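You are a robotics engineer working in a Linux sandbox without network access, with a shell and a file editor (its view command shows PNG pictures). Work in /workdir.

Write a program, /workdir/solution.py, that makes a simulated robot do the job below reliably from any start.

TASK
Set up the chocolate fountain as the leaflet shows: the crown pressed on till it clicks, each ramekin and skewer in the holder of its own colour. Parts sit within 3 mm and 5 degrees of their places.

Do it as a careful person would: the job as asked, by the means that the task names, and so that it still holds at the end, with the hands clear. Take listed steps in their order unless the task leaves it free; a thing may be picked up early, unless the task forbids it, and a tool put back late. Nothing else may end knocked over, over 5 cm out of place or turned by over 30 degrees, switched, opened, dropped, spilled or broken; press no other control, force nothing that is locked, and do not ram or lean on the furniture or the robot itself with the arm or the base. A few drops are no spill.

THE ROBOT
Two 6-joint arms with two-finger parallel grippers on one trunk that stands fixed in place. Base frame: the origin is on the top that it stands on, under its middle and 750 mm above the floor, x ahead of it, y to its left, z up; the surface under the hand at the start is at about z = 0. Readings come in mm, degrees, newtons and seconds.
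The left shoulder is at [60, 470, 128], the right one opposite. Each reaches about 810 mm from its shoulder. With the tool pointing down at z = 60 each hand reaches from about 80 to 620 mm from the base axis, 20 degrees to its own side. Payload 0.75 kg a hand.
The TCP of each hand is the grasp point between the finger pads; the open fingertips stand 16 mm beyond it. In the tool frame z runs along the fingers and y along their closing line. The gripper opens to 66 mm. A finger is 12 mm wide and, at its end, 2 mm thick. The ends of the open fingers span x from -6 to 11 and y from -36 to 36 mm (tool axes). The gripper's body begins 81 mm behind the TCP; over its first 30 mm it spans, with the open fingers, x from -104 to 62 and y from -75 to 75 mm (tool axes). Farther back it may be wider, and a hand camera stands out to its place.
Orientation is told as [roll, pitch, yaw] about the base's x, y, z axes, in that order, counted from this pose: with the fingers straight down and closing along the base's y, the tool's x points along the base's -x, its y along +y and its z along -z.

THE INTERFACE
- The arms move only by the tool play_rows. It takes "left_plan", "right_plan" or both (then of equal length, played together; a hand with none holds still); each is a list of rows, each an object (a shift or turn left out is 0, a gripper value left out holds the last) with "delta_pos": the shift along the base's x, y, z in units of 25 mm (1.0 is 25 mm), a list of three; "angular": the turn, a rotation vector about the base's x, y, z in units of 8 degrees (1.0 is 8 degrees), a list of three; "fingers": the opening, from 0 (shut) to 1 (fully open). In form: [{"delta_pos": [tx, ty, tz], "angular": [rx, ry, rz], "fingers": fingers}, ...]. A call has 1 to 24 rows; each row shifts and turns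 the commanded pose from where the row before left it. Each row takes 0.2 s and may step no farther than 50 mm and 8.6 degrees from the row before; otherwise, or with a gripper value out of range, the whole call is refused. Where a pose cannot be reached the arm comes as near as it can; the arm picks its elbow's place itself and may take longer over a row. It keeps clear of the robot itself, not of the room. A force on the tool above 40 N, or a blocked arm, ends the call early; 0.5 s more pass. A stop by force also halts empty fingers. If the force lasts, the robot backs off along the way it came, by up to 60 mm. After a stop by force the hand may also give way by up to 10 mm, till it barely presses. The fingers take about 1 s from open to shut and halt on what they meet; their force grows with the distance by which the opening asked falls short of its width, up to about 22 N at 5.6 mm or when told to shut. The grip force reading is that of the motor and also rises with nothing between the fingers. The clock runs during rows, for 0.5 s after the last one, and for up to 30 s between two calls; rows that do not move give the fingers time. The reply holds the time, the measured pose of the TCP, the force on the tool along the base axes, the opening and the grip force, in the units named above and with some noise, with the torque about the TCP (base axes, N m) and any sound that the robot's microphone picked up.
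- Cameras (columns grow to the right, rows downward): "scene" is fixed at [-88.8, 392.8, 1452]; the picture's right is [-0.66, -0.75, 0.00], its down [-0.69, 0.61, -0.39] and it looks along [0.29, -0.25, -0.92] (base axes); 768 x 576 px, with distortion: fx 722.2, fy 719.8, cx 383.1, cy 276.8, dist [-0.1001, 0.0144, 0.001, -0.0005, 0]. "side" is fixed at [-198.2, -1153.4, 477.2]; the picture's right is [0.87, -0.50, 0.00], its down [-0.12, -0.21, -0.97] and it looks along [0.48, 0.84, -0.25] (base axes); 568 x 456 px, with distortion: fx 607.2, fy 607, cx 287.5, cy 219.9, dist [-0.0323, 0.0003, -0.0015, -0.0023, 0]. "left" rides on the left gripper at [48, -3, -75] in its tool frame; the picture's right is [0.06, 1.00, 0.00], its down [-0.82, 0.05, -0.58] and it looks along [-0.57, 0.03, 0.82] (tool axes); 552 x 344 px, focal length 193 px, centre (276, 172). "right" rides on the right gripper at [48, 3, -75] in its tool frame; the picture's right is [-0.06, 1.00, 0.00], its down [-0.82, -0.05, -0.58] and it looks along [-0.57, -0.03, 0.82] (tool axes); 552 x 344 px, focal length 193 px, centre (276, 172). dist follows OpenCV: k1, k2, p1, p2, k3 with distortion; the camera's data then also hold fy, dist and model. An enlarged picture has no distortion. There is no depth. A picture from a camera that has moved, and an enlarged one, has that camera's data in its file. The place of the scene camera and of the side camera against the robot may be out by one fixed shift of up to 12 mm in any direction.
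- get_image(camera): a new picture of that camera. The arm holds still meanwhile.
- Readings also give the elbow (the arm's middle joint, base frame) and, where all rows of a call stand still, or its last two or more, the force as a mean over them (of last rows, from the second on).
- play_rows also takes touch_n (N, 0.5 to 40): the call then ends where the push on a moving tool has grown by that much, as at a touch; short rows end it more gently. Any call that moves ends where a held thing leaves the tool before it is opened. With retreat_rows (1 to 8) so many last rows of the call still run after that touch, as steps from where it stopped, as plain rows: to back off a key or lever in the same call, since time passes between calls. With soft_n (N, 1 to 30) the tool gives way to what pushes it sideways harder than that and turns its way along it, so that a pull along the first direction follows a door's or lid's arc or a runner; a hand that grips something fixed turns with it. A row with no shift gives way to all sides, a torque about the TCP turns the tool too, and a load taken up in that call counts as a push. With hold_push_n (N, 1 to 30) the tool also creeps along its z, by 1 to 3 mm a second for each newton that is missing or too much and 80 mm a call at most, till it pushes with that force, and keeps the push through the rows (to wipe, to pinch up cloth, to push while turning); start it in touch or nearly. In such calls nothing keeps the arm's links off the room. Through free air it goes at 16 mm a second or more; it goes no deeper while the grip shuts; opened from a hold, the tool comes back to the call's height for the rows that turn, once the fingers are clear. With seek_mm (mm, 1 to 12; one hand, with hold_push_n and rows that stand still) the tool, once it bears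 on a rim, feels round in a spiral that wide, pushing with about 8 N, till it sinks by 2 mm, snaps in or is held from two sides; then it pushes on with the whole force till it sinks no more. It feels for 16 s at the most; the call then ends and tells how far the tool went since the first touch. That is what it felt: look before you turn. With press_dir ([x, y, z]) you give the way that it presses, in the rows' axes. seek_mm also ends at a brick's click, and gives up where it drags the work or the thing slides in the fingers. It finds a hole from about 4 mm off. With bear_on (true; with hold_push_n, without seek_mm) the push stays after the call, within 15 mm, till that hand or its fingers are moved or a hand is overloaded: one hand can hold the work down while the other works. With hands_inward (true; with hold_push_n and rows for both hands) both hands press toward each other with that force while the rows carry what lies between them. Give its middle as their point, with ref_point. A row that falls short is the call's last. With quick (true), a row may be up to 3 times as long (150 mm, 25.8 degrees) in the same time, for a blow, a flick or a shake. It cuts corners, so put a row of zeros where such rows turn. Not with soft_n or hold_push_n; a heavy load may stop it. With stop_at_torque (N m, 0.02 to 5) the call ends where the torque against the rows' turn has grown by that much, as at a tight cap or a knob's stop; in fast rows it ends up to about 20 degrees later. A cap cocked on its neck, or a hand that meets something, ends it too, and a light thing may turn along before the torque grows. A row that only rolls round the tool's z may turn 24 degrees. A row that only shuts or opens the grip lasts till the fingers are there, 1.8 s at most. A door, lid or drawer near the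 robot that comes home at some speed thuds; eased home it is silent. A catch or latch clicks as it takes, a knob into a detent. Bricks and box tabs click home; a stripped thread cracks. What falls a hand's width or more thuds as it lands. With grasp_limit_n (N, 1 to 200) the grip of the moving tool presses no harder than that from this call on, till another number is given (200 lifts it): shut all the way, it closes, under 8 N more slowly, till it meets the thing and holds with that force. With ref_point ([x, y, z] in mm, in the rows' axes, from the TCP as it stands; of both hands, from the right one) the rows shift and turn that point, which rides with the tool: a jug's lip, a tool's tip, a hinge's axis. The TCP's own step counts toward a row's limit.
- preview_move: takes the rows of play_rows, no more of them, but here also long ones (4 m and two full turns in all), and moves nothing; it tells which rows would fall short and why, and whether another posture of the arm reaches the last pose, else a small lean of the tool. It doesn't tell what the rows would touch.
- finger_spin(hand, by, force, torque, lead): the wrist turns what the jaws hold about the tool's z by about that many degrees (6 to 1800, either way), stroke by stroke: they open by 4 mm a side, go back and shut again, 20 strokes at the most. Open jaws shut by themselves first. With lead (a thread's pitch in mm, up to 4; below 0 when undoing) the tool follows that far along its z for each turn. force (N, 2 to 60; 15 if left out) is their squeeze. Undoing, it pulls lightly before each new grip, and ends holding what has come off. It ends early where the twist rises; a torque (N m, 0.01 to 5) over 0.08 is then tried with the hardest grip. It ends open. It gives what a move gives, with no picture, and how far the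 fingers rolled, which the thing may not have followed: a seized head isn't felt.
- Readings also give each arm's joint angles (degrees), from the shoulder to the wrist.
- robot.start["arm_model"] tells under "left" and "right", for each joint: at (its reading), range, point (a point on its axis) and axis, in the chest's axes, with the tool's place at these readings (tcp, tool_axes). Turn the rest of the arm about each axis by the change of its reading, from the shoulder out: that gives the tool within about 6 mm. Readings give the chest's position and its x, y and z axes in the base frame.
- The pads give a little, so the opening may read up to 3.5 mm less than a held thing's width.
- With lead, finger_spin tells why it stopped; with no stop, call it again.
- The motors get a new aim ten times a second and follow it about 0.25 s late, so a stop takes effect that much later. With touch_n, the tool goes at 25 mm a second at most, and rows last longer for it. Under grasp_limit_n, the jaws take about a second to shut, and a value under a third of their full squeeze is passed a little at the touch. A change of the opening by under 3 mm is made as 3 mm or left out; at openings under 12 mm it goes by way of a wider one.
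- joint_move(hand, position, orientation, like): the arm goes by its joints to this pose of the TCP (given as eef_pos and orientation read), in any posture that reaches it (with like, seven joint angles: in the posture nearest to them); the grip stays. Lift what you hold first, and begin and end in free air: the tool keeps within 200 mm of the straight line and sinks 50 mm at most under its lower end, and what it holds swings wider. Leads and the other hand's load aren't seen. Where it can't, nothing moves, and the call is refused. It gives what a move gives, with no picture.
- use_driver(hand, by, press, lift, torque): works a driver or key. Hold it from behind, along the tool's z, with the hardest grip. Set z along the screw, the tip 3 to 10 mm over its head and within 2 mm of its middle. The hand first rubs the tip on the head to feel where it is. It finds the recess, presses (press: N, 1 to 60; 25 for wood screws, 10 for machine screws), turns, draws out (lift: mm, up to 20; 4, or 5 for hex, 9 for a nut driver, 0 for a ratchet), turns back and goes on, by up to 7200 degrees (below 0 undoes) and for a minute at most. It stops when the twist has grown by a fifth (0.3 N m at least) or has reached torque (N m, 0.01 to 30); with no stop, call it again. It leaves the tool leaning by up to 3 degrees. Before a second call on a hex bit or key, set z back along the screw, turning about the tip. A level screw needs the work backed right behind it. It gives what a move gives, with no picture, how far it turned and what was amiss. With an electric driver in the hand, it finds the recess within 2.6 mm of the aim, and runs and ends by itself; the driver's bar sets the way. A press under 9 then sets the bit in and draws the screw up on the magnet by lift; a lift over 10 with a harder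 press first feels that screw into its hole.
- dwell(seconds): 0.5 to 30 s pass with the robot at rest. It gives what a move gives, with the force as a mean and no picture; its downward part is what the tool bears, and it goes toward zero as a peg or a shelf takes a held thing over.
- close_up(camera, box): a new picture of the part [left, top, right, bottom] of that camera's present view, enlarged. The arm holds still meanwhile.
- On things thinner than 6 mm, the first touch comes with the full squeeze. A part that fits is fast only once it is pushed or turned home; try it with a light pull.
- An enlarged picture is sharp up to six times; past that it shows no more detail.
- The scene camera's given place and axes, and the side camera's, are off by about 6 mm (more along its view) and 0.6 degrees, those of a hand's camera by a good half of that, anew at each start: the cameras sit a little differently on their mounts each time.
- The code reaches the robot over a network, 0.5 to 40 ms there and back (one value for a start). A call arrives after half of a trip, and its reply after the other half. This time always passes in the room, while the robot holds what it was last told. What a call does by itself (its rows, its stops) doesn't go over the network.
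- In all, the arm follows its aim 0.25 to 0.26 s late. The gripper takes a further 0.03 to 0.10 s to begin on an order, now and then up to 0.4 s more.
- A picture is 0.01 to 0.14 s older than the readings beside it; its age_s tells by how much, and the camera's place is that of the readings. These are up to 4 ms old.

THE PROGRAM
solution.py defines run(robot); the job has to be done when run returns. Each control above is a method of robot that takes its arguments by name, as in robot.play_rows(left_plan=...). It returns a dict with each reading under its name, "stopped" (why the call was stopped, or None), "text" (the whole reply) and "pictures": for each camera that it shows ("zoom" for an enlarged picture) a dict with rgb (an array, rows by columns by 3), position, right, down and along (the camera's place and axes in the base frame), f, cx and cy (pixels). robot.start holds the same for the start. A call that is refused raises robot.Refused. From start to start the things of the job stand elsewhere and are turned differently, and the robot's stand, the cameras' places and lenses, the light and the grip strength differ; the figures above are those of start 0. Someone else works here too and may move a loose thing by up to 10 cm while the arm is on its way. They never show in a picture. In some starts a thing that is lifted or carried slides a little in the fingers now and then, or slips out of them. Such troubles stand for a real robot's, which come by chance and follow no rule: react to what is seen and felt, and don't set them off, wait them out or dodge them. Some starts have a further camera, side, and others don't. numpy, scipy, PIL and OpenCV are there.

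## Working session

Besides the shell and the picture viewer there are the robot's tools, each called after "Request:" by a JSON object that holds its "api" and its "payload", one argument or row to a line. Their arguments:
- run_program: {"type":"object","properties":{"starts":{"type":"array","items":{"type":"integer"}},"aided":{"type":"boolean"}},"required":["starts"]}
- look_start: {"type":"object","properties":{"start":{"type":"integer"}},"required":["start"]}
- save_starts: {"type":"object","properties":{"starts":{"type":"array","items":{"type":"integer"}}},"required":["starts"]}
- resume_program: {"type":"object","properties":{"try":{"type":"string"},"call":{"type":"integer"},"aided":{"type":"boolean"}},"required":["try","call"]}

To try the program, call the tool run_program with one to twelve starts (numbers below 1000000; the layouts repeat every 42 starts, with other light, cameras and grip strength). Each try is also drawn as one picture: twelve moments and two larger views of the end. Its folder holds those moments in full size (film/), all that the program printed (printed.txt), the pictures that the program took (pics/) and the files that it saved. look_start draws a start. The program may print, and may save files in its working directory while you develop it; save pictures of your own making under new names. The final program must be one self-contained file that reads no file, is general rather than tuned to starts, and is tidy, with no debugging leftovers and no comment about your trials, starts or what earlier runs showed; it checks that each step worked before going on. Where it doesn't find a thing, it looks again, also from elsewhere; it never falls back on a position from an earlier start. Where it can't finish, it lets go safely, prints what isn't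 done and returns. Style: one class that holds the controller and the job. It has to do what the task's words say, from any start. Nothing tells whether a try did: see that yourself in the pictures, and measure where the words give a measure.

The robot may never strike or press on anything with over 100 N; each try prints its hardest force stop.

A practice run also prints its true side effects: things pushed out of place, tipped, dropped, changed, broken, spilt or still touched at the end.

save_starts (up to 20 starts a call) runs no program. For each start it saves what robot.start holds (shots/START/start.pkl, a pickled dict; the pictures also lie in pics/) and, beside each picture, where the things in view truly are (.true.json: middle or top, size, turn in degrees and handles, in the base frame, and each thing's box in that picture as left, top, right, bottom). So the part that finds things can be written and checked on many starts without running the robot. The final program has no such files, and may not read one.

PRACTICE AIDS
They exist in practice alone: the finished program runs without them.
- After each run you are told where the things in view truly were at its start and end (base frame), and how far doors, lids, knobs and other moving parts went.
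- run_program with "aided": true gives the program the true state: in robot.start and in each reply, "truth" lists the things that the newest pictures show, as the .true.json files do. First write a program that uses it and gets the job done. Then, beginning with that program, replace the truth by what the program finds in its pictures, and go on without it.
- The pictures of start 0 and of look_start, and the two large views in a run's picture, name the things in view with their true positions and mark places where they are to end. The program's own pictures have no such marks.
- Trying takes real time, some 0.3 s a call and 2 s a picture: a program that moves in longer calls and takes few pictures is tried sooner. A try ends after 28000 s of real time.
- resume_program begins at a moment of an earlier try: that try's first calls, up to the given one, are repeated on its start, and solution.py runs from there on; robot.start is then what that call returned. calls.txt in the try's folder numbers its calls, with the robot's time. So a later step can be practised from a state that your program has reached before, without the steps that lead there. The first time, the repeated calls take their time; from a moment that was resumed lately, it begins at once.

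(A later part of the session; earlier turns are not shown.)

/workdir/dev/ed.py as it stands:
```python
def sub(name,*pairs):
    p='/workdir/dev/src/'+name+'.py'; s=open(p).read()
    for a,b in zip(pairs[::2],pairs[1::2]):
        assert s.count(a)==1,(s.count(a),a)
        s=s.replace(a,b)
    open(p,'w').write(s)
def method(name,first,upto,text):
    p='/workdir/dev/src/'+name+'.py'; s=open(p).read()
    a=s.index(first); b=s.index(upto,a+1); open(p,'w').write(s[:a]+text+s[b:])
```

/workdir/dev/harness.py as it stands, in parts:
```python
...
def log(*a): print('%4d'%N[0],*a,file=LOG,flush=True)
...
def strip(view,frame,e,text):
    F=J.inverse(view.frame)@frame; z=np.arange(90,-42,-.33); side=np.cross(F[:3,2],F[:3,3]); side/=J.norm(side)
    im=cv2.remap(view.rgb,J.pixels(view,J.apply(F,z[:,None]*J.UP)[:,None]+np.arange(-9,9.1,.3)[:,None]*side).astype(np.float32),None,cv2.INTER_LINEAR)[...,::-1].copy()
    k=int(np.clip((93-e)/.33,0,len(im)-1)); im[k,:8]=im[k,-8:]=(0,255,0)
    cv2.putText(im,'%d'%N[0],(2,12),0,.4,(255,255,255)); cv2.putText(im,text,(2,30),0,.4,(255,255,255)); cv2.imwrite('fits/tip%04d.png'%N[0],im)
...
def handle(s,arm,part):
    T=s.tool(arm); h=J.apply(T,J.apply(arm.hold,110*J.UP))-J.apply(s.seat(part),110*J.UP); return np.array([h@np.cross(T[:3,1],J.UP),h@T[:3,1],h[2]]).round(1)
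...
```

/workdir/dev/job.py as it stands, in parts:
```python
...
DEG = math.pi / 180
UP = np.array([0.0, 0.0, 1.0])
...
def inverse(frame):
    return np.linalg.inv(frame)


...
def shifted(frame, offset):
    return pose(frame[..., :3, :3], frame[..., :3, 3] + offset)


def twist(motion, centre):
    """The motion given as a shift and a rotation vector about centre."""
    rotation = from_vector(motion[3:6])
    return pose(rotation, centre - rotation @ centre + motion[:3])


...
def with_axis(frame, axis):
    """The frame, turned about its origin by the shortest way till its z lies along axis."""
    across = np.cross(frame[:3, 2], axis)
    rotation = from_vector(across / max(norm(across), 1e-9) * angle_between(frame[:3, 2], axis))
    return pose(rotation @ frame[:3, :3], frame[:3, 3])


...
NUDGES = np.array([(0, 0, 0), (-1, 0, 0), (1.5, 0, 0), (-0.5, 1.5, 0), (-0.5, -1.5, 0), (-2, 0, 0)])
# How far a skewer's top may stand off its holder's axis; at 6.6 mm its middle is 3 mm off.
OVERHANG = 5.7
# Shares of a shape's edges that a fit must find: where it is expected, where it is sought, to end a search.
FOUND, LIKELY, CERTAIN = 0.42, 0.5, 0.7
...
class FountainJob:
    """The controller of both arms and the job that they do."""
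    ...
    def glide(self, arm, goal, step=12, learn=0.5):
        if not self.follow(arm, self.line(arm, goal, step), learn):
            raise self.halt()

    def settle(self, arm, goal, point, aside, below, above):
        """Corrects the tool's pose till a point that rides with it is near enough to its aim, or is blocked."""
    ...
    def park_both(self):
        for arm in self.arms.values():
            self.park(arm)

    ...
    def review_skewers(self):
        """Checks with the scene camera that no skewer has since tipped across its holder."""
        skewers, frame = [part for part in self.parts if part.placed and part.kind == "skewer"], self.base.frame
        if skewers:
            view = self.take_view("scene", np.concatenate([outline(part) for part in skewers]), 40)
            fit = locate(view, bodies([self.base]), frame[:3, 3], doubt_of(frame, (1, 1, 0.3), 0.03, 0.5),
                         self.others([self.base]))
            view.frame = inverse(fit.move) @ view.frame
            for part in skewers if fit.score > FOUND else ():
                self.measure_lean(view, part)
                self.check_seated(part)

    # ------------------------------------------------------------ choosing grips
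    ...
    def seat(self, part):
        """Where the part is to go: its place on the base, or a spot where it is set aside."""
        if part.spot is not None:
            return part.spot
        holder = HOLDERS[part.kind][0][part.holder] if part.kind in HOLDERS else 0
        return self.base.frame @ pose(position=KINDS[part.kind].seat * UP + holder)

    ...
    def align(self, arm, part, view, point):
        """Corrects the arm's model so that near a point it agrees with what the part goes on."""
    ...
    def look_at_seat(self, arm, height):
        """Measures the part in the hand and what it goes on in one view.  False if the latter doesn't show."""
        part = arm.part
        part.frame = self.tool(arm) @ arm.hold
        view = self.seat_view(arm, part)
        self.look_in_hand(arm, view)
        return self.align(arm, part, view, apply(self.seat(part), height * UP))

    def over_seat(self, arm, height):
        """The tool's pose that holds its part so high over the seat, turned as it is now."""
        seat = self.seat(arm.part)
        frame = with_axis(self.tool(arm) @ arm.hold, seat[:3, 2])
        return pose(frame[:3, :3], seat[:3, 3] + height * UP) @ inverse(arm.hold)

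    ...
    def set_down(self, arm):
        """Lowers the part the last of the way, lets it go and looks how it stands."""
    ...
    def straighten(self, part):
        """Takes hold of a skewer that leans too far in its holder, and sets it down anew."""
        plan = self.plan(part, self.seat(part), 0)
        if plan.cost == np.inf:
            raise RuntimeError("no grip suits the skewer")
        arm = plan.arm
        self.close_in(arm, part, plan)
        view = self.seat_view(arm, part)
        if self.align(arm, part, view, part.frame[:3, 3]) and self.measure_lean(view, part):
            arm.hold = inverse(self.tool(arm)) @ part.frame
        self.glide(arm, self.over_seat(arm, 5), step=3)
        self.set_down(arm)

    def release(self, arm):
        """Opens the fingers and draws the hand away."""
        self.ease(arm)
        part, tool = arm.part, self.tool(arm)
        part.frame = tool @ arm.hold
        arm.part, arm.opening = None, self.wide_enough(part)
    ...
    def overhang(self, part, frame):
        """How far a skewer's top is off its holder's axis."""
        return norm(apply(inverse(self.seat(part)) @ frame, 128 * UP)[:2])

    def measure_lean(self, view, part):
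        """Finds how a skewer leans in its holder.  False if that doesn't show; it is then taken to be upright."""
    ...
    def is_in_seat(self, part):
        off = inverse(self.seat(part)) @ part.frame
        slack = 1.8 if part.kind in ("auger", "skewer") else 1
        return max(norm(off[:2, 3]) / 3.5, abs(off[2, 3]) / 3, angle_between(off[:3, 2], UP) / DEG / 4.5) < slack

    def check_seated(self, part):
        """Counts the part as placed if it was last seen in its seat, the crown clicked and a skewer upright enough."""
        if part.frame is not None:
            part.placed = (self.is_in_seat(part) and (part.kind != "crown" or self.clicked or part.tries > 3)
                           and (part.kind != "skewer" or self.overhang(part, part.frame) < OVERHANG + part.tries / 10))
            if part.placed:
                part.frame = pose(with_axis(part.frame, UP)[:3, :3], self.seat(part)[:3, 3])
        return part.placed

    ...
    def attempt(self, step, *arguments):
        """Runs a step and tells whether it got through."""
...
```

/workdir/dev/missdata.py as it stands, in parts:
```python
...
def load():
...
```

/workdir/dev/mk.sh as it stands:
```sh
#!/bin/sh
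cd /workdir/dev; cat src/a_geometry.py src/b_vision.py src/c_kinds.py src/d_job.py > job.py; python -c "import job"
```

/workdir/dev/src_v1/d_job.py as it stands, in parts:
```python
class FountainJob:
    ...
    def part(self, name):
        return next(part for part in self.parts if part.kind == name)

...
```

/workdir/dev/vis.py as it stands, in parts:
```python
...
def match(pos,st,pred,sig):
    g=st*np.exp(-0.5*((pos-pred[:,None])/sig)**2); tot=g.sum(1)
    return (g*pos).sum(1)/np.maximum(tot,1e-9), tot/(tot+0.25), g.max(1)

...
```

```bash
cd /workdir/dev; cat harness.py | head -150; cat resume.txt; ls ../runs/053_start167/*.pkl | tr '\n' ' '; grep -n "install\|INSTALL\|PLACE" ../runs/053_start167/log.txt | head -20
```

```text
"""Development wrapper: records calls, logs steps and draws every fit."""
import sys,os,time,pickle,traceback,copy
import numpy as np, cv2
cv2.setNumThreads(1)
import job as J, dbg
LOG=None; N=[0]; T0=time.time(); REC=[]
def log(*a): print('%4d'%N[0],*a,file=LOG,flush=True)
class Tap:
    def __init__(s,robot): s.robot=robot; s.start=robot.start; s.Refused=robot.Refused
    def __getattr__(s,name):
        def call(**kw):
            r=getattr(s.robot,name)(**kw); N[0]+=1
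            keep={k:v for k,v in r.items() if k!='pictures'}
            if r.get('pictures'): keep['pictures']={k:{**p,'rgb':cv2.imencode('.jpg',p['rgb'],[1,97,cv2.IMWRITE_JPEG_SAMPLING_FACTOR,cv2.IMWRITE_JPEG_SAMPLING_FACTOR_444])[1]} for k,p in r['pictures'].items()}
            pickle.dump((name,kw,keep),s.f); s.f.flush()
            if r.get('stopped'): log('STOP',r['stopped'])
            for k in r:
                if 'out of reach' in k: log('STOP short',r[k])
            for line in r.get('text','').splitlines():
                if 'sound' in line.lower() or 'heard' in line.lower() or 'note' in line.lower(): log('HEARD',line[:200])
            return r
        return call
def tilt(F): return np.degrees(np.arccos(np.clip(F[2,2],-1,1)))
def fmt(F): return 'None' if F is None else '%s t%.1f'%(F[:3,3].round(1),tilt(F))
FITS=[]
def shot(view,bodies,others,label):
    im=dbg.overlay(view,bodies,others,size=400); cv2.putText(im,'%d %s'%(N[0],label),(4,16),0,.5,(0,255,255),1,cv2.LINE_AA)
    cv2.imwrite('fits/%04d_%d.jpg'%(N[0],len([f for f in FITS if f==N[0]])),im[...,::-1]); FITS.append(N[0])
def wrap(name,after=None,before=None):
    old=getattr(J.FountainJob,name)
    def new(s,*a,**k):
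        b=before(s,*a,**k) if before else None
        r=old(s,*a,**k)
        if after: after(s,r,b,*a,**k)
        return r
    setattr(J.FountainJob,name,new)
LAST={}
oldloc=J.locate
def locate(view,bodies,centre,doubt,others=(),**k):
    f=oldloc(view,bodies,centre,doubt,others,**k); LAST.update(view=view,bodies=bodies,fit=f,others=others)
    who=sys._getframe(1).f_code.co_name
    if who not in('fit_part','fit_rack','find_base','<listcomp>'):
        log('   locate',who,bodies[0][0][0].name,'score %.2f n %d'%(f.score,len(f.edges.points)),f.motion[:3].round(1),np.degrees(f.motion[3:6]).round(2),'sd',np.sqrt(np.diag(f.doubt))[:3] if f.score else '')
        shot(view,[(s,f.move@F) for s,F in bodies],others,'%s %.2f'%(who,f.score))
    return f
J.locate=locate
def a_fit(s,r,b,view,part,frame,shift,tl):
    who=sys._getframe(2).f_code.co_name; name=part.kind
    if who in('<listcomp>','search','<genexpr>','fit_lying','fit_upright','rate_rack'): return
    if who=='review' and r.score>.55: return
    if who=='look_closer': who=sys._getframe(3).f_code.co_name
    log('   fit',who,view.camera,name,'%.2f n%d'%(r.score,len(r.edges.points)),fmt(r.frame),'moved',(J.middle(name,r.frame)-J.middle(name,frame)).round(1),'%.1fdeg'%np.degrees(J.angle_between(r.frame[:3,2],frame[:3,2])))
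    shot(view,[(J.SHAPES[name],r.frame)],s.others([part]),'%s %.2f'%(name,r.score))
wrap('fit_part',a_fit)
def state(s): return {k:v for k,v in s.__dict__.items() if k not in('robot','troubles')}
def dump(s,tag): pickle.dump(state(s),open('state_%s.pkl'%tag,'wb'))
def a_cal(s,r,b):
    for a in s.arms.values(): log('CAL',a.side,np.degrees(a.offsets),a.home-J.SHOULDERS[a.side],a.mount[:3,3]-a.told_mount[:3,3],'%.4f'%a.lens)
    log('CAL base',fmt(s.base.frame),'%.0fs'%(time.time()-T0))
wrap('calibrate',a_cal)
def a_survey(s,r,b):
    log('SURVEY rack',fmt(s.rack),'%.0fs'%(time.time()-T0))
    for p in s.parts: log('  ',p.kind,None if p.frame is None else (J.middle(p.kind,p.frame).round(0),round(float(tilt(p.frame)))),p.colour if p.kind in('ramekin','skewer') else '',p.holder)
wrap('survey',a_survey)
def b_inst(s,part): log('INSTALL',part.kind,fmt(part.frame),'%.0fs'%(time.time()-T0)); dump(s,'%04d'%N[0])
wrap('install',None,b_inst)
oldcs=J.FountainJob.check_seated
def cs(s,part):
    off=J.inverse(s.seat(part))@part.frame if part.frame is not None else None; r=oldcs(s,part)
    if (off is None or J.norm(off[:3,3])<40) and (not r or sys._getframe(1).f_code.co_name!='review_skewers'): log('DONE' if r else 'NOT SEATED',part.kind,fmt(off))
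    return r
J.FountainJob.check_seated=cs
def pl(r): return (r.arm.side,r.lean,round(float(r.cost),1)) if r.cost<np.inf else None
def a_plan(s,r,b,part,*a,**k):
    if sys._getframe(2).f_code.co_name not in('plan_relay','plan_passing'): log('  plan',pl(r),'%.1fs'%(time.time()-b))
wrap('plan',a_plan,lambda s,*a,**k: time.time())
wrap('plan_relay',lambda s,r,b,*a: log('  RELAY',pl(r),fmt(getattr(r,'spot',None)),'%.1fs'%(time.time()-b)),lambda s,*a,**k: time.time())
def a_settle(s,r,b,arm,goal,point,*a): log('  settle',N[0]-b,(J.apply(s.tool(arm),point)-J.apply(goal,point)).round(1))
wrap('settle',a_settle,lambda s,*a:N[0])
wrap('set_fingers',lambda s,r,b,arm,o: log('  grip',o,'->',r) if o==0 else 0)
def a_press(s,r,b,arm,height,aside=0,stir=0): log('  stir' if stir else '  push','to %.0f h %.1f'%(height,r),'off',(J.apply(s.tool(arm),arm.hold[:3,3])-s.seat(arm.part)[:3,3])[:2].round(1),'F',s.reading[arm.side+'_ft_force'])
wrap('press',a_press)
def attempt(s,step,*a):
    try: step(*a)
    except s.troubles as t:
        s.last_trouble=str(t); log('TROUBLE',repr(t),'<',' '.join(f.name for f in traceback.extract_tb(t.__traceback__) if f.name not in('new','attempt')))
        if not isinstance(t,RuntimeError): log(traceback.format_exc())
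        dump(s,'%04dt'%N[0]); return False
    return True
J.FountainJob.attempt=attempt
wrap('lose',None,lambda s,p: log('LOST',p.kind,fmt(p.frame))) if 0 else None
oldlose=J.FountainJob.lose
J.FountainJob.lose=staticmethod(lambda p: (log('LOST',p.kind,fmt(p.frame)),oldlose(p))[1])
wrap('find_again',lambda s,r,b,p: log('FOUND',p.kind,fmt(p.frame),p.holder))
wrap('travel',lambda s,r,b,arm,goal: log('  travel',arm.side,np.degrees(goal).round(),'err',(s.tool(arm)[:3,3]-J.chain(arm.shoulder,goal)[0][:3,3]).round(1)))
wrap('swing',lambda s,r,b,arm,goal: log('  swing',arm.side,np.degrees(goal).round(),np.degrees(s.joints(arm)).round()))
def strip(view,frame,e,text):
    F=J.inverse(view.frame)@frame; z=np.arange(90,-42,-.33); side=np.cross(F[:3,2],F[:3,3]); side/=J.norm(side)
    im=cv2.remap(view.rgb,J.pixels(view,J.apply(F,z[:,None]*J.UP)[:,None]+np.arange(-9,9.1,.3)[:,None]*side).astype(np.float32),None,cv2.INTER_LINEAR)[...,::-1].copy()
    k=int(np.clip((93-e)/.33,0,len(im)-1)); im[k,:8]=im[k,-8:]=(0,255,0)
    cv2.putText(im,'%d'%N[0],(2,12),0,.4,(255,255,255)); cv2.putText(im,text,(2,30),0,.4,(255,255,255)); cv2.imwrite('fits/tip%04d.png'%N[0],im)
oldend=J.shaft_end
def shaft_end(view,frame):
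    r=oldend(view,frame); log('  tip','%.1f %.2f'%r); strip(view,frame,r[0],'%.0f'%r[0]); return r
J.shaft_end=shaft_end
oldmiss=J.misses_mouth
def misses_mouth(view,frame,mouth):
    r=oldmiss(view,frame,mouth); grey=cv2.blur(J.strip_along(view,frame,mouth-np.arange(-8,20,.5),7).mean(2),(3,3))+2
    around=np.minimum.reduce([grey[:-24,7:-7],grey[24:,7:-7],grey[12:-12,:-14],grey[12:-12,14:]])
    log('  mouth','%.2f %.2f'%((around/grey[12:-12,7:-7]).max(),J.shaft_shows(view,frame,mouth-np.arange(16,28,.5)).mean())); strip(view,frame,mouth,str(r)); return r
J.misses_mouth=misses_mouth
wrap('is_genuine',lambda s,r,b,p,f: 0 if r or f.score<.5 else log('  not genuine',p.kind,'%.2f'%f.score,fmt(f.frame),'new %.2f'%s.newness(p,f.frame) if p.backdrop else ''))
def a_note(s,r,b,p,f):
    if p.kind!='skewer' or s.holder_colours and p.last_seen is not None:
        log('  note',p.kind,'%.2f ev %.2f'%(f.score,f.evidence),fmt(p.frame),'slid',(p.frame[2,3]-f.frame[2,3]).round(),'new %.2f'%s.newness(p,f.frame) if p.backdrop else '')
        if tilt(f.frame)>5 or p.last_seen is not None: shot(f.view,[(J.SHAPES[p.kind],f.frame)],s.others([p]),'note %s %.2f'%(p.kind,f.score))
wrap('note',a_note)
wrap('oddities',lambda s,r,b,t: log('  odd',[o[:2].astype(int).tolist() for o in r]))
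oldnov=J.FountainJob.novelties
def novelties(s,p):
    r=list(oldnov(s,p)); log('  new',[o.astype(int).tolist() for o in r]); dump(s,'%04dn'%N[0])
    cv2.imwrite('fits/%04d_9.jpg'%N[0],np.clip(s.last_glance.rgb[...,::-1]*.7+J.changes(p.backdrop.view,s.last_glance)[...,None]*(0,200,0),0,255).astype(np.uint8))
    return r
J.FountainJob.novelties=novelties
wrap('rate_rack',lambda s,r,b,v,f: log('  rack %.2f'%r[0],fmt(r[1])))
wrap('plan_passing',lambda s,r,b,*a: log('  PASS',pl(r)))
def inject(rates,seed):
    """Practice only: lets each part go once, somewhere along its carry, to exercise the recovery."""
    rng=np.random.default_rng(seed); old=J.FountainJob.travel
    def travel(s,arm,goal):
        p=arm.part
        if p and not hasattr(p,'tested'):
            p.tested=True
            if rng.random()<rates.get(p.kind,rates.get('*',0)):
                arm.shoulder=arm.home; path=s.route(arm,s.joints(arm),goal); path=path[:max(1,int(np.ceil(len(path)*rng.random()**.7)))]
                if (np.sign(path[:,4])==np.sign(s.joints(arm)[4])).all():
                    s.follow(arm,path); log('DROP',p.kind,fmt(s.tool(arm)@arm.hold))
                    s.set_fingers(arm,min(66,arm.opening+8)); s.robot.dwell(seconds=1)
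                    raise RuntimeError('let go for the test')
        return old(s,arm,goal)
    J.FountainJob.travel=travel
def run(robot,body=None):
    global LOG
    if os.path.exists('/workdir/dev/drops.txt'):
        start=int(''.join(c for c in os.getcwd().split('start')[-1] if c.isdigit()) or 0); rates=eval(open('/workdir/dev/drops.txt').read()).get(start)
        if rates: inject(rates,start)
    LOG=open('log.txt','w'); os.makedirs('fits',exist_ok=True); tap=Tap(robot); tap.__dict__['f']=open('calls.pkl','wb'); pickle.dump(robot.start,tap.f)
    try:
        (body or J.run)(tap)
    except Exception: log(traceback.format_exc()); print(traceback.format_exc()[-400:])
/workdir/runs/043_start161/state_0371.pkl
../runs/053_start167/calls.pkl ../runs/053_start167/state_0072.pkl ../runs/053_start167/state_0094.pkl ../runs/053_start167/state_0120.pkl ../runs/053_start167/state_0149.pkl ../runs/053_start167/state_0178.pkl ../runs/053_start167/state_0203.pkl ../runs/053_start167/state_0242.pkl ../runs/053_start167/state_0274.pkl ../runs/053_start167/state_0308.pkl ../runs/053_start167/state_0336.pkl ../runs/053_start167/state_0366.pkl ../runs/053_start167/state_0403.pkl ../runs/053_start167/state_0427.pkl ../runs/053_start167/state_0480.pkl ../runs/053_start167/state_0498.pkl ../runs/053_start167/state_0534.pkl ../runs/053_start167/state_0560.pkl ../runs/053_start167/state_0612.pkl ../runs/053_start167/state_0656.pkl ../runs/053_start167/state_0711.pkl ../runs/053_start167/state_0735.pkl ../runs/053_start167/state_0759.pkl ../runs/053_start167/state_0782.pkl ../runs/053_start167/state_0802.pkl ../runs/053_start167/state_0823.pkl ../runs/053_start167/state_0850.pkl ../runs/053_start167/state_0873.pkl ../runs/053_start167/state_0897.pkl ../runs/053_start167/state_0914.pkl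 ../runs/053_start167/state_0935.pkl ../runs/053_start167/state_0963.pkl ../runs/053_start167/state_0985.pkl ../runs/053_start167/state_1002.pkl ../runs/053_start167/state_1028.pkl ../runs/053_start167/state_1047.pkl ../runs/053_start167/state_1064.pkl ../runs/053_start167/state_1084.pkl ../runs/053_start167/state_1105.pkl ../runs/053_start167/state_1134.pkl ../runs/053_start167/state_1161.pkl 87:  72 INSTALL ramekin [ 251.1 -358.9   12.4] t0.3 113s
106:  94 INSTALL ramekin [ 252.1 -205.2   12. ] t0.4 140s
126: 120 INSTALL ramekin [ 336.2 -176.    12.4] t0.5 176s
147: 149 INSTALL basin [460.4 255.3  12.5] t0.1 211s
171: 178 INSTALL auger [500.6 390.3  24. ] t0.1 247s
192: 203 INSTALL tower [ 415.1 -181.9   12.4] t0.2 283s
224: 242 INSTALL large tier [296.5 356.1  12.4] t0.5 346s
252: 274 INSTALL medium tier [309.7 230.1  12. ] t0.4 387s
280: 308 INSTALL small tier [ 371.1 -303.5   11.9] t0.1 430s
302: 336 INSTALL crown [ 459.9 -441.8    0.2] t0.7 464s
325: 366 INSTALL skewer [ 510.9 -161.2   24. ] t0.9 502s
353: 403 INSTALL skewer [488.8 -65.2  24. ] t3.1 545s
375: 427 INSTALL skewer [ 511.1 -278.9   24. ] t3.1 583s
415: 480 INSTALL skewer [488.2 101.   24. ] t3.2 646s
434: 498 INSTALL skewer [ 510.5 -317.3   24. ] t2.1 669s
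462: 534 INSTALL skewer [451.6 -90.7  24. ] t3.3 710s
483: 560 INSTALL skewer [ 510.7 -356.6   24. ] t2.9 746s
523: 612 INSTALL skewer [ 510.5 -239.2   24. ] t0.6 815s
551: 656 INSTALL skewer [ 512.  -201.3   24. ] t3.5 870s
591: 711 INSTALL skewer [410.4 137.4  24. ] t3.1 933s
```

```bash
cat > /tmp/e2.py <<'EOF'
import sys; sys.path.insert(0,'/workdir/dev')
from ed import *
sub('d_job',
'''        if self.align(arm, part, view, part.frame[:3, 3]) and self.measure_lean(view, part):
            arm.hold = inverse(self.tool(arm)) @ part.frame
        self.glide(arm, self.over_seat(arm, 5), step=3)
        self.set_down(arm)
''',
'''        if self.align(arm, part, view, part.frame[:3, 3]) and self.measure_lean(view, part):
            # The pads keep it in line with them, wherever they have pushed its handle.
            tool = self.tool(arm)
            lean = tool[:3, 1] * (tool[:3, 1] @ part.frame[:3, 2])
            arm.hold = inverse(tool) @ shifted(with_axis(part.frame, part.frame[:3, 2] - lean), 105 * lean)
        self.glide(arm, self.over_seat(arm, 5), step=3)
        arm.sighted = True
        self.look_at_seat(arm, 0)
        self.set_down(arm)
''',
'''    def check_seated(self, part):
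''', '''    def check_seated(self, part, overhang=0):
''',
'''            part.placed = (self.is_in_seat(part) and (part.kind != "crown" or self.clicked or part.tries > 3)
                           and (part.kind != "skewer" or self.overhang(part, part.frame) < OVERHANG + part.tries / 10))
''',
'''            overhang = max(overhang, FRESH_OVERHANG + part.tries / 10)
            part.placed = (self.is_in_seat(part) and (part.kind != "crown" or self.clicked or part.tries > 3)
                           and (part.kind != "skewer" or self.overhang(part, part.frame) < overhang))
''',
'''                self.measure_lean(view, part)
                self.check_seated(part)
''', '''                self.measure_lean(view, part)
                self.check_seated(part, OVERHANG)
''')
sub('c_kinds', '''# How far a skewer's top may stand off its holder's axis; at 6.6 mm its middle is 3 mm off.
OVERHANG = 5.7
''', '''# How far a skewer's top may be off its holder's axis, just set down and settled; at 6.6 its middle is 3 mm off.
FRESH_OVERHANG, OVERHANG = 5.3, 6.1
''')
EOF
cd /workdir/dev && cp -r src src_v9 && python /tmp/e2.py && ./mk.sh && sed -i 's/def cs(s,part):/def cs(s,part,*a):/; s/r=oldcs(s,part)/r=oldcs(s,part,*a)/' harness.py && sed -n 150,200p harness.py; cat > /tmp/lean2.py <<'EOF'
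import sys,glob,re
for d in sorted(glob.glob('/workdir/runs/%03d_start*'%int(sys.argv[1]))):
    print('==',d.split('/')[-1],open(d+'/printed.txt').read().strip()[-80:])
    pend=None; rev=[]; revn=None
    for l in open(d+'/log.txt'):
        m=re.match(r'\s*(\d+)\s+LEAN (\w+) (\w+) holder (\d) try (\d+) (\w+) ([\d.]+) .* top ([\d.]+) ?(?:tool (.*))?',l)
        if not m:
            if 'END' in l or 'TROUBLE' in l or 'STOP' in l: print('  ',l.strip()[:170])
            continue
        n,who,cam,h,t,ok,sc,top,tool=m.groups()
        if who=='review_skewers':
            rev.append((h,top if ok=='True' else '?'))
            if len(rev)==6: print('  ',n,'review',' '.join(x[1] for x in sorted(rev))); rev=[]
        elif who=='straighten': pend=tool if ok=='True' else '?'
        else: print('  ',n,cam[0],'h'+h,'t'+t,top if ok=='True' else '?',tool,'<- %s'%pend if pend else ''); pend=None
EOF
python /tmp/lean2.py 53 | head -20
```

```text
    except Exception: log(traceback.format_exc()); print(traceback.format_exc()[-400:])
    import resource; log('END %.0fs cpu %.0fs mem %dMB'%(time.time()-T0,time.process_time(),resource.getrusage(resource.RUSAGE_SELF).ru_maxrss/1024))
def b_lih(s,arm,view=None): return arm.hold.copy()
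def a_lih(s,r,b,arm,view=None):
    k=arm.part.kind; d=J.norm(J.apply(b,J.surface_points(k))-J.apply(arm.hold,J.surface_points(k))).max() if k!='auger' else max(J.norm(J.apply(b,z*J.UP)-J.apply(arm.hold,z*J.UP)) for z in (0,142))
    if d>9: log('HOLD CHANGED',k,'%.0f mm'%d)
wrap('look_in_hand',a_lih,b_lih)
def handle(s,arm,part):
    T=s.tool(arm); h=J.apply(T,J.apply(arm.hold,110*J.UP))-J.apply(s.seat(part),110*J.UP); return np.array([h@np.cross(T[:3,1],J.UP),h@T[:3,1],h[2]]).round(1)
wrap('ease',lambda s,r,b,arm: log('  eased',handle(s,arm,arm.part)) if arm.part and arm.part.kind=='skewer' and arm.part.holder is not None else 0)
def a_lean(s,r,b,view,part):
    h=J.apply(part.frame,128*J.UP)-J.apply(s.seat(part),128*J.UP)
    y=s.tool(s.arms[view.camera])[:3,1] if view.camera!='scene' else None
    log('  LEAN',sys._getframe(2).f_code.co_name,view.camera,'holder',part.holder,'try',part.tries,r,'%.2f'%LAST['fit'].score,h[:2].round(1),'top %.1f'%J.norm(h[:2]),'' if y is None else 'tool %s'%np.array([h@np.cross(y,J.UP),h@y]).round(1))
wrap('measure_lean',a_lean)
def resume(path):
    def body(robot):
        s=J.FountainJob.__new__(J.FountainJob); s.__dict__.update(pickle.load(open(path,'rb'))); s.robot=robot; s.troubles=(RuntimeError,ValueError,robot.Refused)
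        for a in s.arms.values():
            a.grip=None
        J.FountainJob.get_ready=lambda s: None; s.run()
    return body
== 053_start166 The fountain is set up.
   428 l h0 t1 4.3 [-3.3  2.7] 
   466 r h1 t1 4.0 [-0.5  3.9] 
   506 r h2 t1 6.0 [6.  0.9] 
   532 r h2 t2 4.9 [-0.9  4.8] <- [ 6.5 -1.2]
   572 r h3 t1 4.4 [-4.4  0. ] 
   609 r h4 t1 7.9 [-7.5  2.2] 
   634 l h4 t2 5.2 [ 4.  -3.4] <- [3.9 1.6]
   671 r h5 t1 5.2 [-5.1  1.1] 
   676 review 4.8 4.3 3.7 3.9 6.6 6.6
   696 l h5 t2 6.2 [-4.6 -4.2] <- [6.  0.6]
   715 l h4 t3 5.3 [ 4.  -3.5] <- [3.3 1.8]
   736 l h5 t3 2.8 [1.1 2.5] <- [-3.4  1.7]
   740 review 5.1 5.4 4.0 4.0 6.5 3.7
   761 l h4 t4 5.2 [-0.9 -5.2] <- [3.4 0.6]
   766 review 5.2 4.5 4.4 4.1 ? 3.8
   766 END 1033s cpu 77s mem 556MB
== 053_start167 The fountain is set up.
   403 r h3 t1 6.2 [-3.7  4.9] 
   427 r h3 t2 4.6 [-1.3  4.4] <- [-2.9 -2.3]
```

Request:
{"api": "run_program", "payload": {
  "starts": [170,171,172,173]
}}

```text
start 170: the program ran to its end; ended at 1411 s after 1072 calls; force stops 0; side effects: none; picture: runs/054_start170/film.png
truly, at the start (base frame, mm): fountain base middle [347.0, 71.0, 54.0], turned -90.0 degrees; fountain basin middle [406.0, 308.0, 32.0], turned -90.0 degrees; auger middle [447.0, 443.0, 95.0], turned -90.0 degrees; fountain tower middle [313.0, -135.0, 77.0], turned -124.0 degrees; large tier middle [287.0, 480.0, 27.0], turned -126.0 degrees; medium tier middle [266.0, 295.0, 25.0], turned -99.0 degrees; small tier middle [356.0, -252.0, 24.0], turned 92.0 degrees; strawberry ramekin middle [161.0, -205.0, 27.0], turned -120.0 degrees; sponge ramekin middle [268.0, -212.0, 34.0], turned -90.0 degrees; marshmallow ramekin middle [204.0, -294.0, 34.0], turned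 154.0 degrees; dipping skewer middle [455.0, -144.0, 88.0], turned -90.0 degrees; dipping skewer middle [452.0, -302.0, 88.0], turned -90.0 degrees; dipping skewer middle [452.0, -224.0, 88.0], turned -90.0 degrees; dipping skewer middle [455.0, -108.0, 88.0], turned -90.0 degrees; dipping skewer middle [456.0, -262.0, 88.0], turned -90.0 degrees; dipping skewer middle [455.0, -186.0, 88.0], turned -90.0 degrees
truly, at the end (base frame, mm): fountain base middle [347.0, 71.0, 54.0], turned -90.0 degrees; fountain basin middle [347.0, 72.0, 98.0], turned -121.0 degrees; auger middle [347.0, 71.0, 153.0], turned -131.0 degrees; fountain tower middle [347.0, 72.0, 147.0], turned -104.0 degrees; large tier middle [348.0, 71.0, 136.0], turned -174.0 degrees; medium tier middle [347.0, 72.0, 165.0], turned -110.0 degrees; small tier middle [347.0, 72.0, 191.0], turned 83.0 degrees; strawberry ramekin middle [272.0, 144.0, 46.0], turned 42.0 degrees; sponge ramekin middle [242.0, 70.0, 46.0], turned -82.0 degrees; marshmallow ramekin middle [271.0, -2.0, 46.0], turned 175.0 degrees; dipping skewer middle [358.0, 192.0, 88.0], turned 131.0 degrees; dipping skewer middle [397.0, 183.0, 88.0], turned 1.0 degrees; dipping skewer middle [433.0, 157.0, 88.0], turned 44.0 degrees; dipping skewer middle [433.0, -10.0, 88.0], turned -122.0 degrees; dipping skewer middle [398.0, -40.0, 88.0], turned -67.0 degrees; dipping skewer middle [354.0, -51.0, 88.0], turned -68.0 degrees
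The fountain is set up.

start 171: the program ran to its end; ended at 900 s after 713 calls; force stops 0; side effects: none; picture: runs/054_start171/film.png
truly, at the start (base frame, mm): fountain base middle [397.0, -29.0, 54.0], turned -90.0 degrees; fountain basin middle [456.0, 208.0, 32.0], turned -90.0 degrees; auger middle [497.0, 343.0, 95.0], turned -90.0 degrees; fountain tower middle [419.0, -217.0, 77.0], turned 108.0 degrees; large tier middle [313.0, 405.0, 24.0], turned 136.0 degrees; medium tier middle [305.0, 183.0, 25.0], turned -90.0 degrees; small tier middle [410.0, -317.0, 24.0], turned -90.0 degrees; strawberry ramekin middle [337.0, -226.0, 34.0], turned 120.0 degrees; sponge ramekin middle [309.0, -398.0, 34.0], turned 79.0 degrees; marshmallow ramekin middle [247.0, -237.0, 34.0], turned -86.0 degrees; dipping skewer middle [505.0, -243.0, 88.0], turned -90.0 degrees; dipping skewer middle [502.0, -402.0, 88.0], turned -90.0 degrees; dipping skewer middle [502.0, -324.0, 88.0], turned -90.0 degrees; dipping skewer middle [505.0, -208.0, 88.0], turned -90.0 degrees; dipping skewer middle [506.0, -361.0, 88.0], turned -90.0 degrees; dipping skewer middle [505.0, -286.0, 88.0], turned -90.0 degrees
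truly, at the end (base frame, mm): fountain base middle [397.0, -29.0, 54.0], turned -90.0 degrees; fountain basin middle [397.0, -29.0, 98.0], turned -118.0 degrees; auger middle [397.0, -29.0, 153.0], turned -128.0 degrees; fountain tower middle [397.0, -28.0, 147.0], turned 109.0 degrees; large tier middle [396.0, -28.0, 136.0], turned 46.0 degrees; medium tier middle [397.0, -28.0, 165.0], turned -108.0 degrees; small tier middle [396.0, -28.0, 191.0], turned -79.0 degrees; strawberry ramekin middle [321.0, 45.0, 46.0], turned -159.0 degrees; sponge ramekin middle [292.0, -30.0, 46.0], turned 110.0 degrees; marshmallow ramekin middle [321.0, -102.0, 46.0], turned -85.0 degrees; dipping skewer middle [403.0, 90.0, 88.0], turned 0.0 degrees; dipping skewer middle [446.0, 81.0, 88.0], turned 32.0 degrees; dipping skewer middle [482.0, 53.0, 88.0], turned 32.0 degrees; dipping skewer middle [482.0, -113.0, 88.0], turned -130.0 degrees; dipping skewer middle [446.0, -138.0, 88.0], turned -59.0 degrees; dipping skewer middle [404.0, -151.0, 88.0], turned -70.0 degrees
The fountain is set up.

start 172: the program ran to its end; ended at 957 s after 752 calls; force stops 0; side effects: none; picture: runs/054_start172/film.png
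truly, at the start (base frame, mm): fountain base middle [347.0, 21.0, 54.0], turned -90.0 degrees; fountain basin middle [406.0, 258.0, 32.0], turned -90.0 degrees; auger middle [447.0, 393.0, 95.0], turned -90.0 degrees; fountain tower middle [360.0, -179.0, 77.0], turned -90.0 degrees; large tier middle [318.0, 419.0, 27.0], turned 11.0 degrees; medium tier middle [195.0, 272.0, 25.0], turned -124.0 degrees; small tier middle [360.0, -267.0, 24.0], turned -90.0 degrees; strawberry ramekin middle [268.0, -174.0, 34.0], turned -90.0 degrees; sponge ramekin middle [280.0, -277.0, 34.0], turned 88.0 degrees; marshmallow ramekin middle [280.0, -367.0, 34.0], turned 178.0 degrees; dipping skewer middle [455.0, -193.0, 88.0], turned -90.0 degrees; dipping skewer middle [452.0, -352.0, 88.0], turned -90.0 degrees; dipping skewer middle [452.0, -274.0, 88.0], turned -90.0 degrees; dipping skewer middle [455.0, -158.0, 88.0], turned -90.0 degrees; dipping skewer middle [456.0, -311.0, 88.0], turned -90.0 degrees; dipping skewer middle [455.0, -236.0, 88.0], turned -90.0 degrees
truly, at the end (base frame, mm): fountain base middle [347.0, 21.0, 54.0], turned -90.0 degrees; fountain basin middle [348.0, 20.0, 98.0], turned -117.0 degrees; auger middle [347.0, 21.0, 153.0], turned -141.0 degrees; fountain tower middle [349.0, 20.0, 147.0], turned -104.0 degrees; large tier middle [349.0, 19.0, 136.0], turned -37.0 degrees; medium tier middle [349.0, 20.0, 165.0], turned -112.0 degrees; small tier middle [348.0, 20.0, 191.0], turned -80.0 degrees; strawberry ramekin middle [271.0, 94.0, 46.0], turned -30.0 degrees; sponge ramekin middle [242.0, 20.0, 46.0], turned 103.0 degrees; marshmallow ramekin middle [271.0, -52.0, 46.0], turned -152.0 degrees; dipping skewer middle [356.0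, 142.0, 88.0], turned -3.0 degrees; dipping skewer middle [397.0, 131.0, 88.0], turned 30.0 degrees; dipping skewer middle [431.0, 105.0, 88.0], turned 32.0 degrees; dipping skewer middle [432.0, -63.0, 88.0], turned -121.0 degrees; dipping skewer middle [396.0, -89.0, 88.0], turned -69.0 degrees; dipping skewer middle [355.0, -96.0, 88.0], turned -67.0 degrees
The fountain is set up.

start 173: the program ran to its end; ended at 1215 s after 884 calls; force stops 0; side effects: none; picture: runs/054_start173/film.png
truly, at the start (base frame, mm): fountain base middle [347.0, 71.0, 54.0], turned -90.0 degrees; fountain basin middle [406.0, 308.0, 32.0], turned -90.0 degrees; auger middle [447.0, 443.0, 95.0], turned -90.0 degrees; fountain tower middle [360.0, -129.0, 77.0], turned -90.0 degrees; large tier middle [224.0, 467.0, 24.0], turned 80.0 degrees; medium tier middle [221.0, 293.0, 25.0], turned 33.0 degrees; small tier middle [482.0, -395.0, 12.0], turned -152.0 degrees; strawberry ramekin middle [293.0, -393.0, 27.0], turned -175.0 degrees; sponge ramekin middle [177.0, -346.0, 28.0], turned 151.0 degrees; marshmallow ramekin middle [149.0, -258.0, 27.0], turned -84.0 degrees; dipping skewer middle [455.0, -143.0, 88.0], turned -90.0 degrees; dipping skewer middle [452.0, -302.0, 88.0], turned -90.0 degrees; dipping skewer middle [452.0, -224.0, 88.0], turned -90.0 degrees; dipping skewer middle [455.0, -108.0, 88.0], turned -90.0 degrees; dipping skewer middle [456.0, -261.0, 88.0], turned -90.0 degrees; dipping skewer middle [455.0, -186.0, 88.0], turned -90.0 degrees
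truly, at the end (base frame, mm): fountain base middle [347.0, 71.0, 54.0], turned -90.0 degrees; fountain basin middle [348.0, 70.0, 98.0], turned -120.0 degrees; auger middle [347.0, 71.0, 153.0], turned -129.0 degrees; fountain tower middle [347.0, 70.0, 147.0], turned -81.0 degrees; large tier middle [348.0, 70.0, 136.0], turned -109.0 degrees; medium tier middle [348.0, 70.0, 165.0], turned 31.0 degrees; small tier middle [347.0, 70.0, 191.0], turned 158.0 degrees; strawberry ramekin middle [272.0, 144.0, 46.0], turned -107.0 degrees; sponge ramekin middle [242.0, 70.0, 46.0], turned 12.0 degrees; marshmallow ramekin middle [271.0, -3.0, 46.0], turned 86.0 degrees; dipping skewer middle [358.0, 191.0, 88.0], turned 15.0 degrees; dipping skewer middle [399.0, 179.0, 88.0], turned 26.0 degrees; dipping skewer middle [435.0, 155.0, 88.0], turned 22.0 degrees; dipping skewer middle [433.0, -15.0, 88.0], turned -123.0 degrees; dipping skewer middle [399.0, -40.0, 88.0], turned -66.0 degrees; dipping skewer middle [357.0, -49.0, 88.0], turned -71.0 degrees
The fountain is set up.
```

```bash
cd /workdir/dev; python /tmp/lean2.py 54
```

```text
== 054_start170 The fountain is set up.
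   79 TROUBLE RuntimeError('something has been moved') < install fetch close_in aim_at
   361 STOP stopped in row 6 (right hand): the held thing left the tool; the commanded pose is now the measured one
   361 TROUBLE RuntimeError('the arm was stopped: stopped in row 6 (right hand): the held thing left the tool; the commanded pose is now the measured one') < install place a
   486 l h2 t1 3.9 [-3.3  2.1] 
   526 r h3 t1 5.7 [-4.7 -3.2] 
   548 r h3 t2 6.5 [-4.1  5.1] <- [-3.2  1.3]
   602 l h1 t1 8.8 [ 8.3 -2.8] 
   627 l h1 t2 6.1 [-1.9 -5.8] <- [7.3 3. ]
   670 r h4 t1 4.8 [-4.5 -1.8] 
   724 l h0 t1 6.5 [-5.1 -4.1] 
   737 TROUBLE RuntimeError('the skewer has moved in the fingers') < install straighten look_at_seat look_in_hand
   796 l h0 t3 0.7 [ 0.6 -0.4] <- [-4.4  3.5]
   834 r h5 t1 5.4 [-5.3 -1.2] 
   861 r h3 t3 4.3 [0.8 4.3] <- [-2.6 -2. ]
   884 l h1 t3 6.7 [ 0.7 -6.7] <- [7.5 2.3]
   910 l h1 t4 6.8 [-6.2 -2.6] <- [-6.4  2.6]
   934 l h1 t5 5.9 [-4.7 -3.6] <- [-2.4  2.5]
   940 review 8.1 6.2 5.4 5.2 4.5 5.0
   958 l h0 t4 7.5 [-1.9  7.2] <- [ 5.1 -1.1]
   983 l h0 t5 6.8 [2.4 6.4] <- [-1.2  1.6]
   1004 l h0 t6 6.3 [6.1 1.6] <- [ 4.2 -0.3]
   1024 l h1 t7 5.8 [-3.5  4.7] <- [-5.   3.2]
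   1044 l h0 t7 8.0 [6.9 4. ] <- [6.9 2.5]
   1068 l h0 t8 5.8 [5.2 2.5] <- [8.  1.2]
   1072 review 5.7 6.0 6.1 5.9 5.0 5.6
   1072 END 1593s cpu 152s mem 602MB
== 054_start171 The fountain is set up.
   402 r h3 t1 3.2 [-3.2 -0.5] 
   460 l h2 t1 4.6 [-0.1 -4.6] 
   502 r h4 t1 5.4 [-3.2  4.4] 
   565 l h1 t1 4.7 [-4.7 -0.8] 
   608 r h5 t1 4.5 [-3.8 -2.4] 
   659 l h0 t1 4.1 [-1.8 -3.7] 
   663 review 4.0 4.8 5.3 3.6 6.2 4.4
   686 r h4 t3 7.1 [-5.7  4.3] <- [-2.9 -3. ]
   709 r h4 t4 3.4 [-3.3  0.9] <- [-5.4 -2.7]
   713 review 4.1 5.0 5.5 3.7 3.5 4.6
   713 END 969s cpu 85s mem 564MB
== 054_start172 The fountain is set up.
   404 r h3 t1 6.0 [-0.1  6. ] 
   429 r h3 t2 7.2 [-6.6  2.7] <- [ 1.6 -1.8]
   485 l h2 t1 5.3 [-4.5 -2.7] 
   520 r h4 t1 3.7 [-3.3  1.6] 
   574 l h1 t1 3.8 [-3.7  0.8] 
   608 r h5 t1 4.6 [2.1 4.1] 
   657 l h0 t1 6.4 [-1.8 -6.2] 
   678 l h0 t2 7.4 [-5.8 -4.6] <- [ 0.1 -1.2]
   701 r h3 t3 1.8 [-1.5  1. ] <- [-5.4 -0.5]
   723 l h0 t3 7.6 [-6.4 -4. ] <- [-4.7 -1.1]
   748 l h0 t4 3.4 [-3.   1.8] <- [-4.3 -0.8]
   752 review 3.0 3.5 6.0 2.5 4.3 5.7
   752 END 1044s cpu 94s mem 569MB
== 054_start173 The fountain is set up.
   431 r h3 t1 6.6 [-5.5  3.7] 
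   456 r h3 t2 6.8 [-6.6 -1.3] <- [-4.5 -1.5]
   509 l h2 t1 6.9 [-6.8 -1. ] 
   533 l h2 t2 6.8 [-6.7  0.6] <- [-4.5  0.6]
   565 r h4 t1 7.6 [-7.6  0.6] 
   585 r h4 t2 6.2 [-3.2  5.3] <- [-6.3 -0.1]
   623 r h5 t1 4.7 [-3.5 -3. ] 
   674 l h0 t1 3.1 [1.8 2.5] 
   723 l h1 t1 7.0 [-3.8 -5.9] 
   748 l h1 t2 1.4 [1.4 0.1] <- [-2.6  0.2]
   770 r h3 t3 4.3 [-3.6 -2.4] <- [-5.7 -0.7]
   791 l h2 t3 5.6 [5.4 1.5] <- [-8.  -0.7]
   809 r h4 t3 6.4 [-6.4  0.6] <- [-3.7 -1.9]
   827 r h4 t4 5.2 [ 0.1 -5.2] <- ?
   832 review 3.9 2.1 6.5 4.4 4.4 5.1
   857 l h2 t4 4.4 [0.9 4.3] <- [ 4.8 -1.3]
   861 review 4.0 2.1 4.2 4.5 4.5 11.8
   880 r h5 t2 2.3 [ 1.2 -1.9] <- [-4.  -0.4]
   884 review 4.0 2.1 4.2 4.5 4.5 2.4
   884 END 1317s cpu 132s mem 719MB
```

```bash
cd /workdir/dev; ls ../runs/054_start172/state_06* ; grep -n "^def twist" -A6 src/a_geometry.py; cat > exp_lean2.py <<'EOF'
import harness, job as J, numpy as np, pickle
from harness import log
from job import UP,DEG,apply,shifted,twist,inverse
V=[(0.7,1.5),(0.7,0.8),(1.0,2.2),(0.3,1.5)]; NOW=[V[0]]
oldph=J.FountainJob.press_home
def press_home(s,arm):
    part=arm.part
    if part.kind!='skewer' or part.spot is not None: return oldph(s,arm)
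    tilt,shift=NOW[0]
    s.settle(arm,s.over_seat(arm,4),arm.hold[:3,3],.4,1.5,1.5)
    d=np.cross(UP,s.tool(arm)[:3,1])
    s.glide(arm,twist(np.r_[shift*d,tilt*DEG*np.cross(UP,d)],s.seat(part)[:3,3])@s.over_seat(arm,1.5),step=3,learn=0)
    T=s.tool(arm); t=(np.array([-d,T[:3,1]])@(T@arm.hold-s.seat(part))[:3,3]).round(1)
    log('  VAR',NOW[0],'tip',t,'handle',harness.handle(s,arm,part))
J.FountainJob.press_home=press_home
def body(path,count):
    def go(robot):
        s=J.FountainJob.__new__(J.FountainJob); s.__dict__.update(pickle.load(open(path,'rb'))); s.robot=robot; s.troubles=(RuntimeError,ValueError,robot.Refused)
        sk=sorted([p for p in s.parts if p.kind=='skewer'],key=lambda p:p.holder)
        for k in range(count):
            part=sk[[0,3,1,4,2,5][k%6]]; NOW[0]=V[(k+k//12)%4]; part.placed=False; part.tries=7
            if k%6==0 and k: s.park_both(); [setattr(p,'placed',True) for p in sk if p.frame is not None]; s.review_skewers(); part.placed=False
            s.park_both()
            if part.frame is None: continue
            if not s.attempt(s.straighten,part):
                for arm in s.arms.values():
                    if arm.part: s.attempt(s.set_down,arm)
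        s.park_both(); [setattr(p,'placed',True) for p in sk if p.frame is not None]; s.review_skewers()
    return go
EOF
cat > ../solution.py <<'EOF'
import os; os.environ['OPENBLAS_NUM_THREADS']='1'
import sys; sys.path.insert(0,'/workdir/dev')
import harness, exp_lean2
def run(robot): harness.run(robot, exp_lean2.body('/workdir/runs/054_start172/state_0657.pkl', 30))
EOF
python -c "import exp_lean2"; sed -n 655,660p ../runs/054_start172/calls.txt | cut -c1-150
```

```text
../runs/054_start172/state_0608.pkl
../runs/054_start172/state_0657.pkl
../runs/054_start172/state_0678.pkl
68:def twist(motion, centre):
69-    """The motion given as a shift and a rotation vector about centre."""
70-    rotation = from_vector(motion[3:6])
71-    return pose(rotation, centre - rotation @ centre + motion[:3])
72-
73-
74-def norm(vectors):
655 846.0 s play_rows
656 848.2 s play_rows
657 848.2 s close_up
658 853.2 s play_rows
659 853.2 s close_up
660 853.4 s close_up
```

Request:
{"api": "resume_program", "payload": {
  "try": "054_start172",
  "call": 657
}}

```text
start 172: the program ran to its end; ended at 1627 s after 598 calls; force stops 0; side effects: none; picture: runs/055_start172/film.png
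truly, at the start (base frame, mm): fountain base middle [347.0, 21.0, 54.0], turned -90.0 degrees; fountain basin middle [406.0, 258.0, 32.0], turned -90.0 degrees; auger middle [447.0, 393.0, 95.0], turned -90.0 degrees; fountain tower middle [360.0, -179.0, 77.0], turned -90.0 degrees; large tier middle [318.0, 419.0, 27.0], turned 11.0 degrees; medium tier middle [195.0, 272.0, 25.0], turned -124.0 degrees; small tier middle [360.0, -267.0, 24.0], turned -90.0 degrees; strawberry ramekin middle [268.0, -174.0, 34.0], turned -90.0 degrees; sponge ramekin middle [280.0, -277.0, 34.0], turned 88.0 degrees; marshmallow ramekin middle [280.0, -367.0, 34.0], turned 178.0 degrees; dipping skewer middle [455.0, -193.0, 88.0], turned -90.0 degrees; dipping skewer middle [452.0, -352.0, 88.0], turned -90.0 degrees; dipping skewer middle [452.0, -274.0, 88.0], turned -90.0 degrees; dipping skewer middle [455.0, -158.0, 88.0], turned -90.0 degrees; dipping skewer middle [456.0, -311.0, 88.0], turned -90.0 degrees; dipping skewer middle [455.0, -236.0, 88.0], turned -90.0 degrees
truly, at the end (base frame, mm): fountain base middle [347.0, 21.0, 54.0], turned -90.0 degrees; fountain basin middle [348.0, 20.0, 98.0], turned -117.0 degrees; auger middle [347.0, 21.0, 153.0], turned -141.0 degrees; fountain tower middle [349.0, 20.0, 147.0], turned -104.0 degrees; large tier middle [349.0, 19.0, 136.0], turned -37.0 degrees; medium tier middle [349.0, 20.0, 165.0], turned -112.0 degrees; small tier middle [348.0, 20.0, 191.0], turned -80.0 degrees; strawberry ramekin middle [271.0, 94.0, 46.0], turned -30.0 degrees; sponge ramekin middle [242.0, 20.0, 46.0], turned 103.0 degrees; marshmallow ramekin middle [271.0, -52.0, 46.0], turned -152.0 degrees; dipping skewer middle [353.0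, 143.0, 88.0], turned -4.0 degrees; dipping skewer middle [396.0, 132.0, 88.0], turned 31.0 degrees; dipping skewer middle [430.0, 104.0, 88.0], turned 39.0 degrees; dipping skewer middle [432.0, -63.0, 88.0], turned -121.0 degrees; dipping skewer middle [396.0, -89.0, 88.0], turned -67.0 degrees; dipping skewer middle [357.0, -96.0, 88.0], turned -66.0 degrees
```

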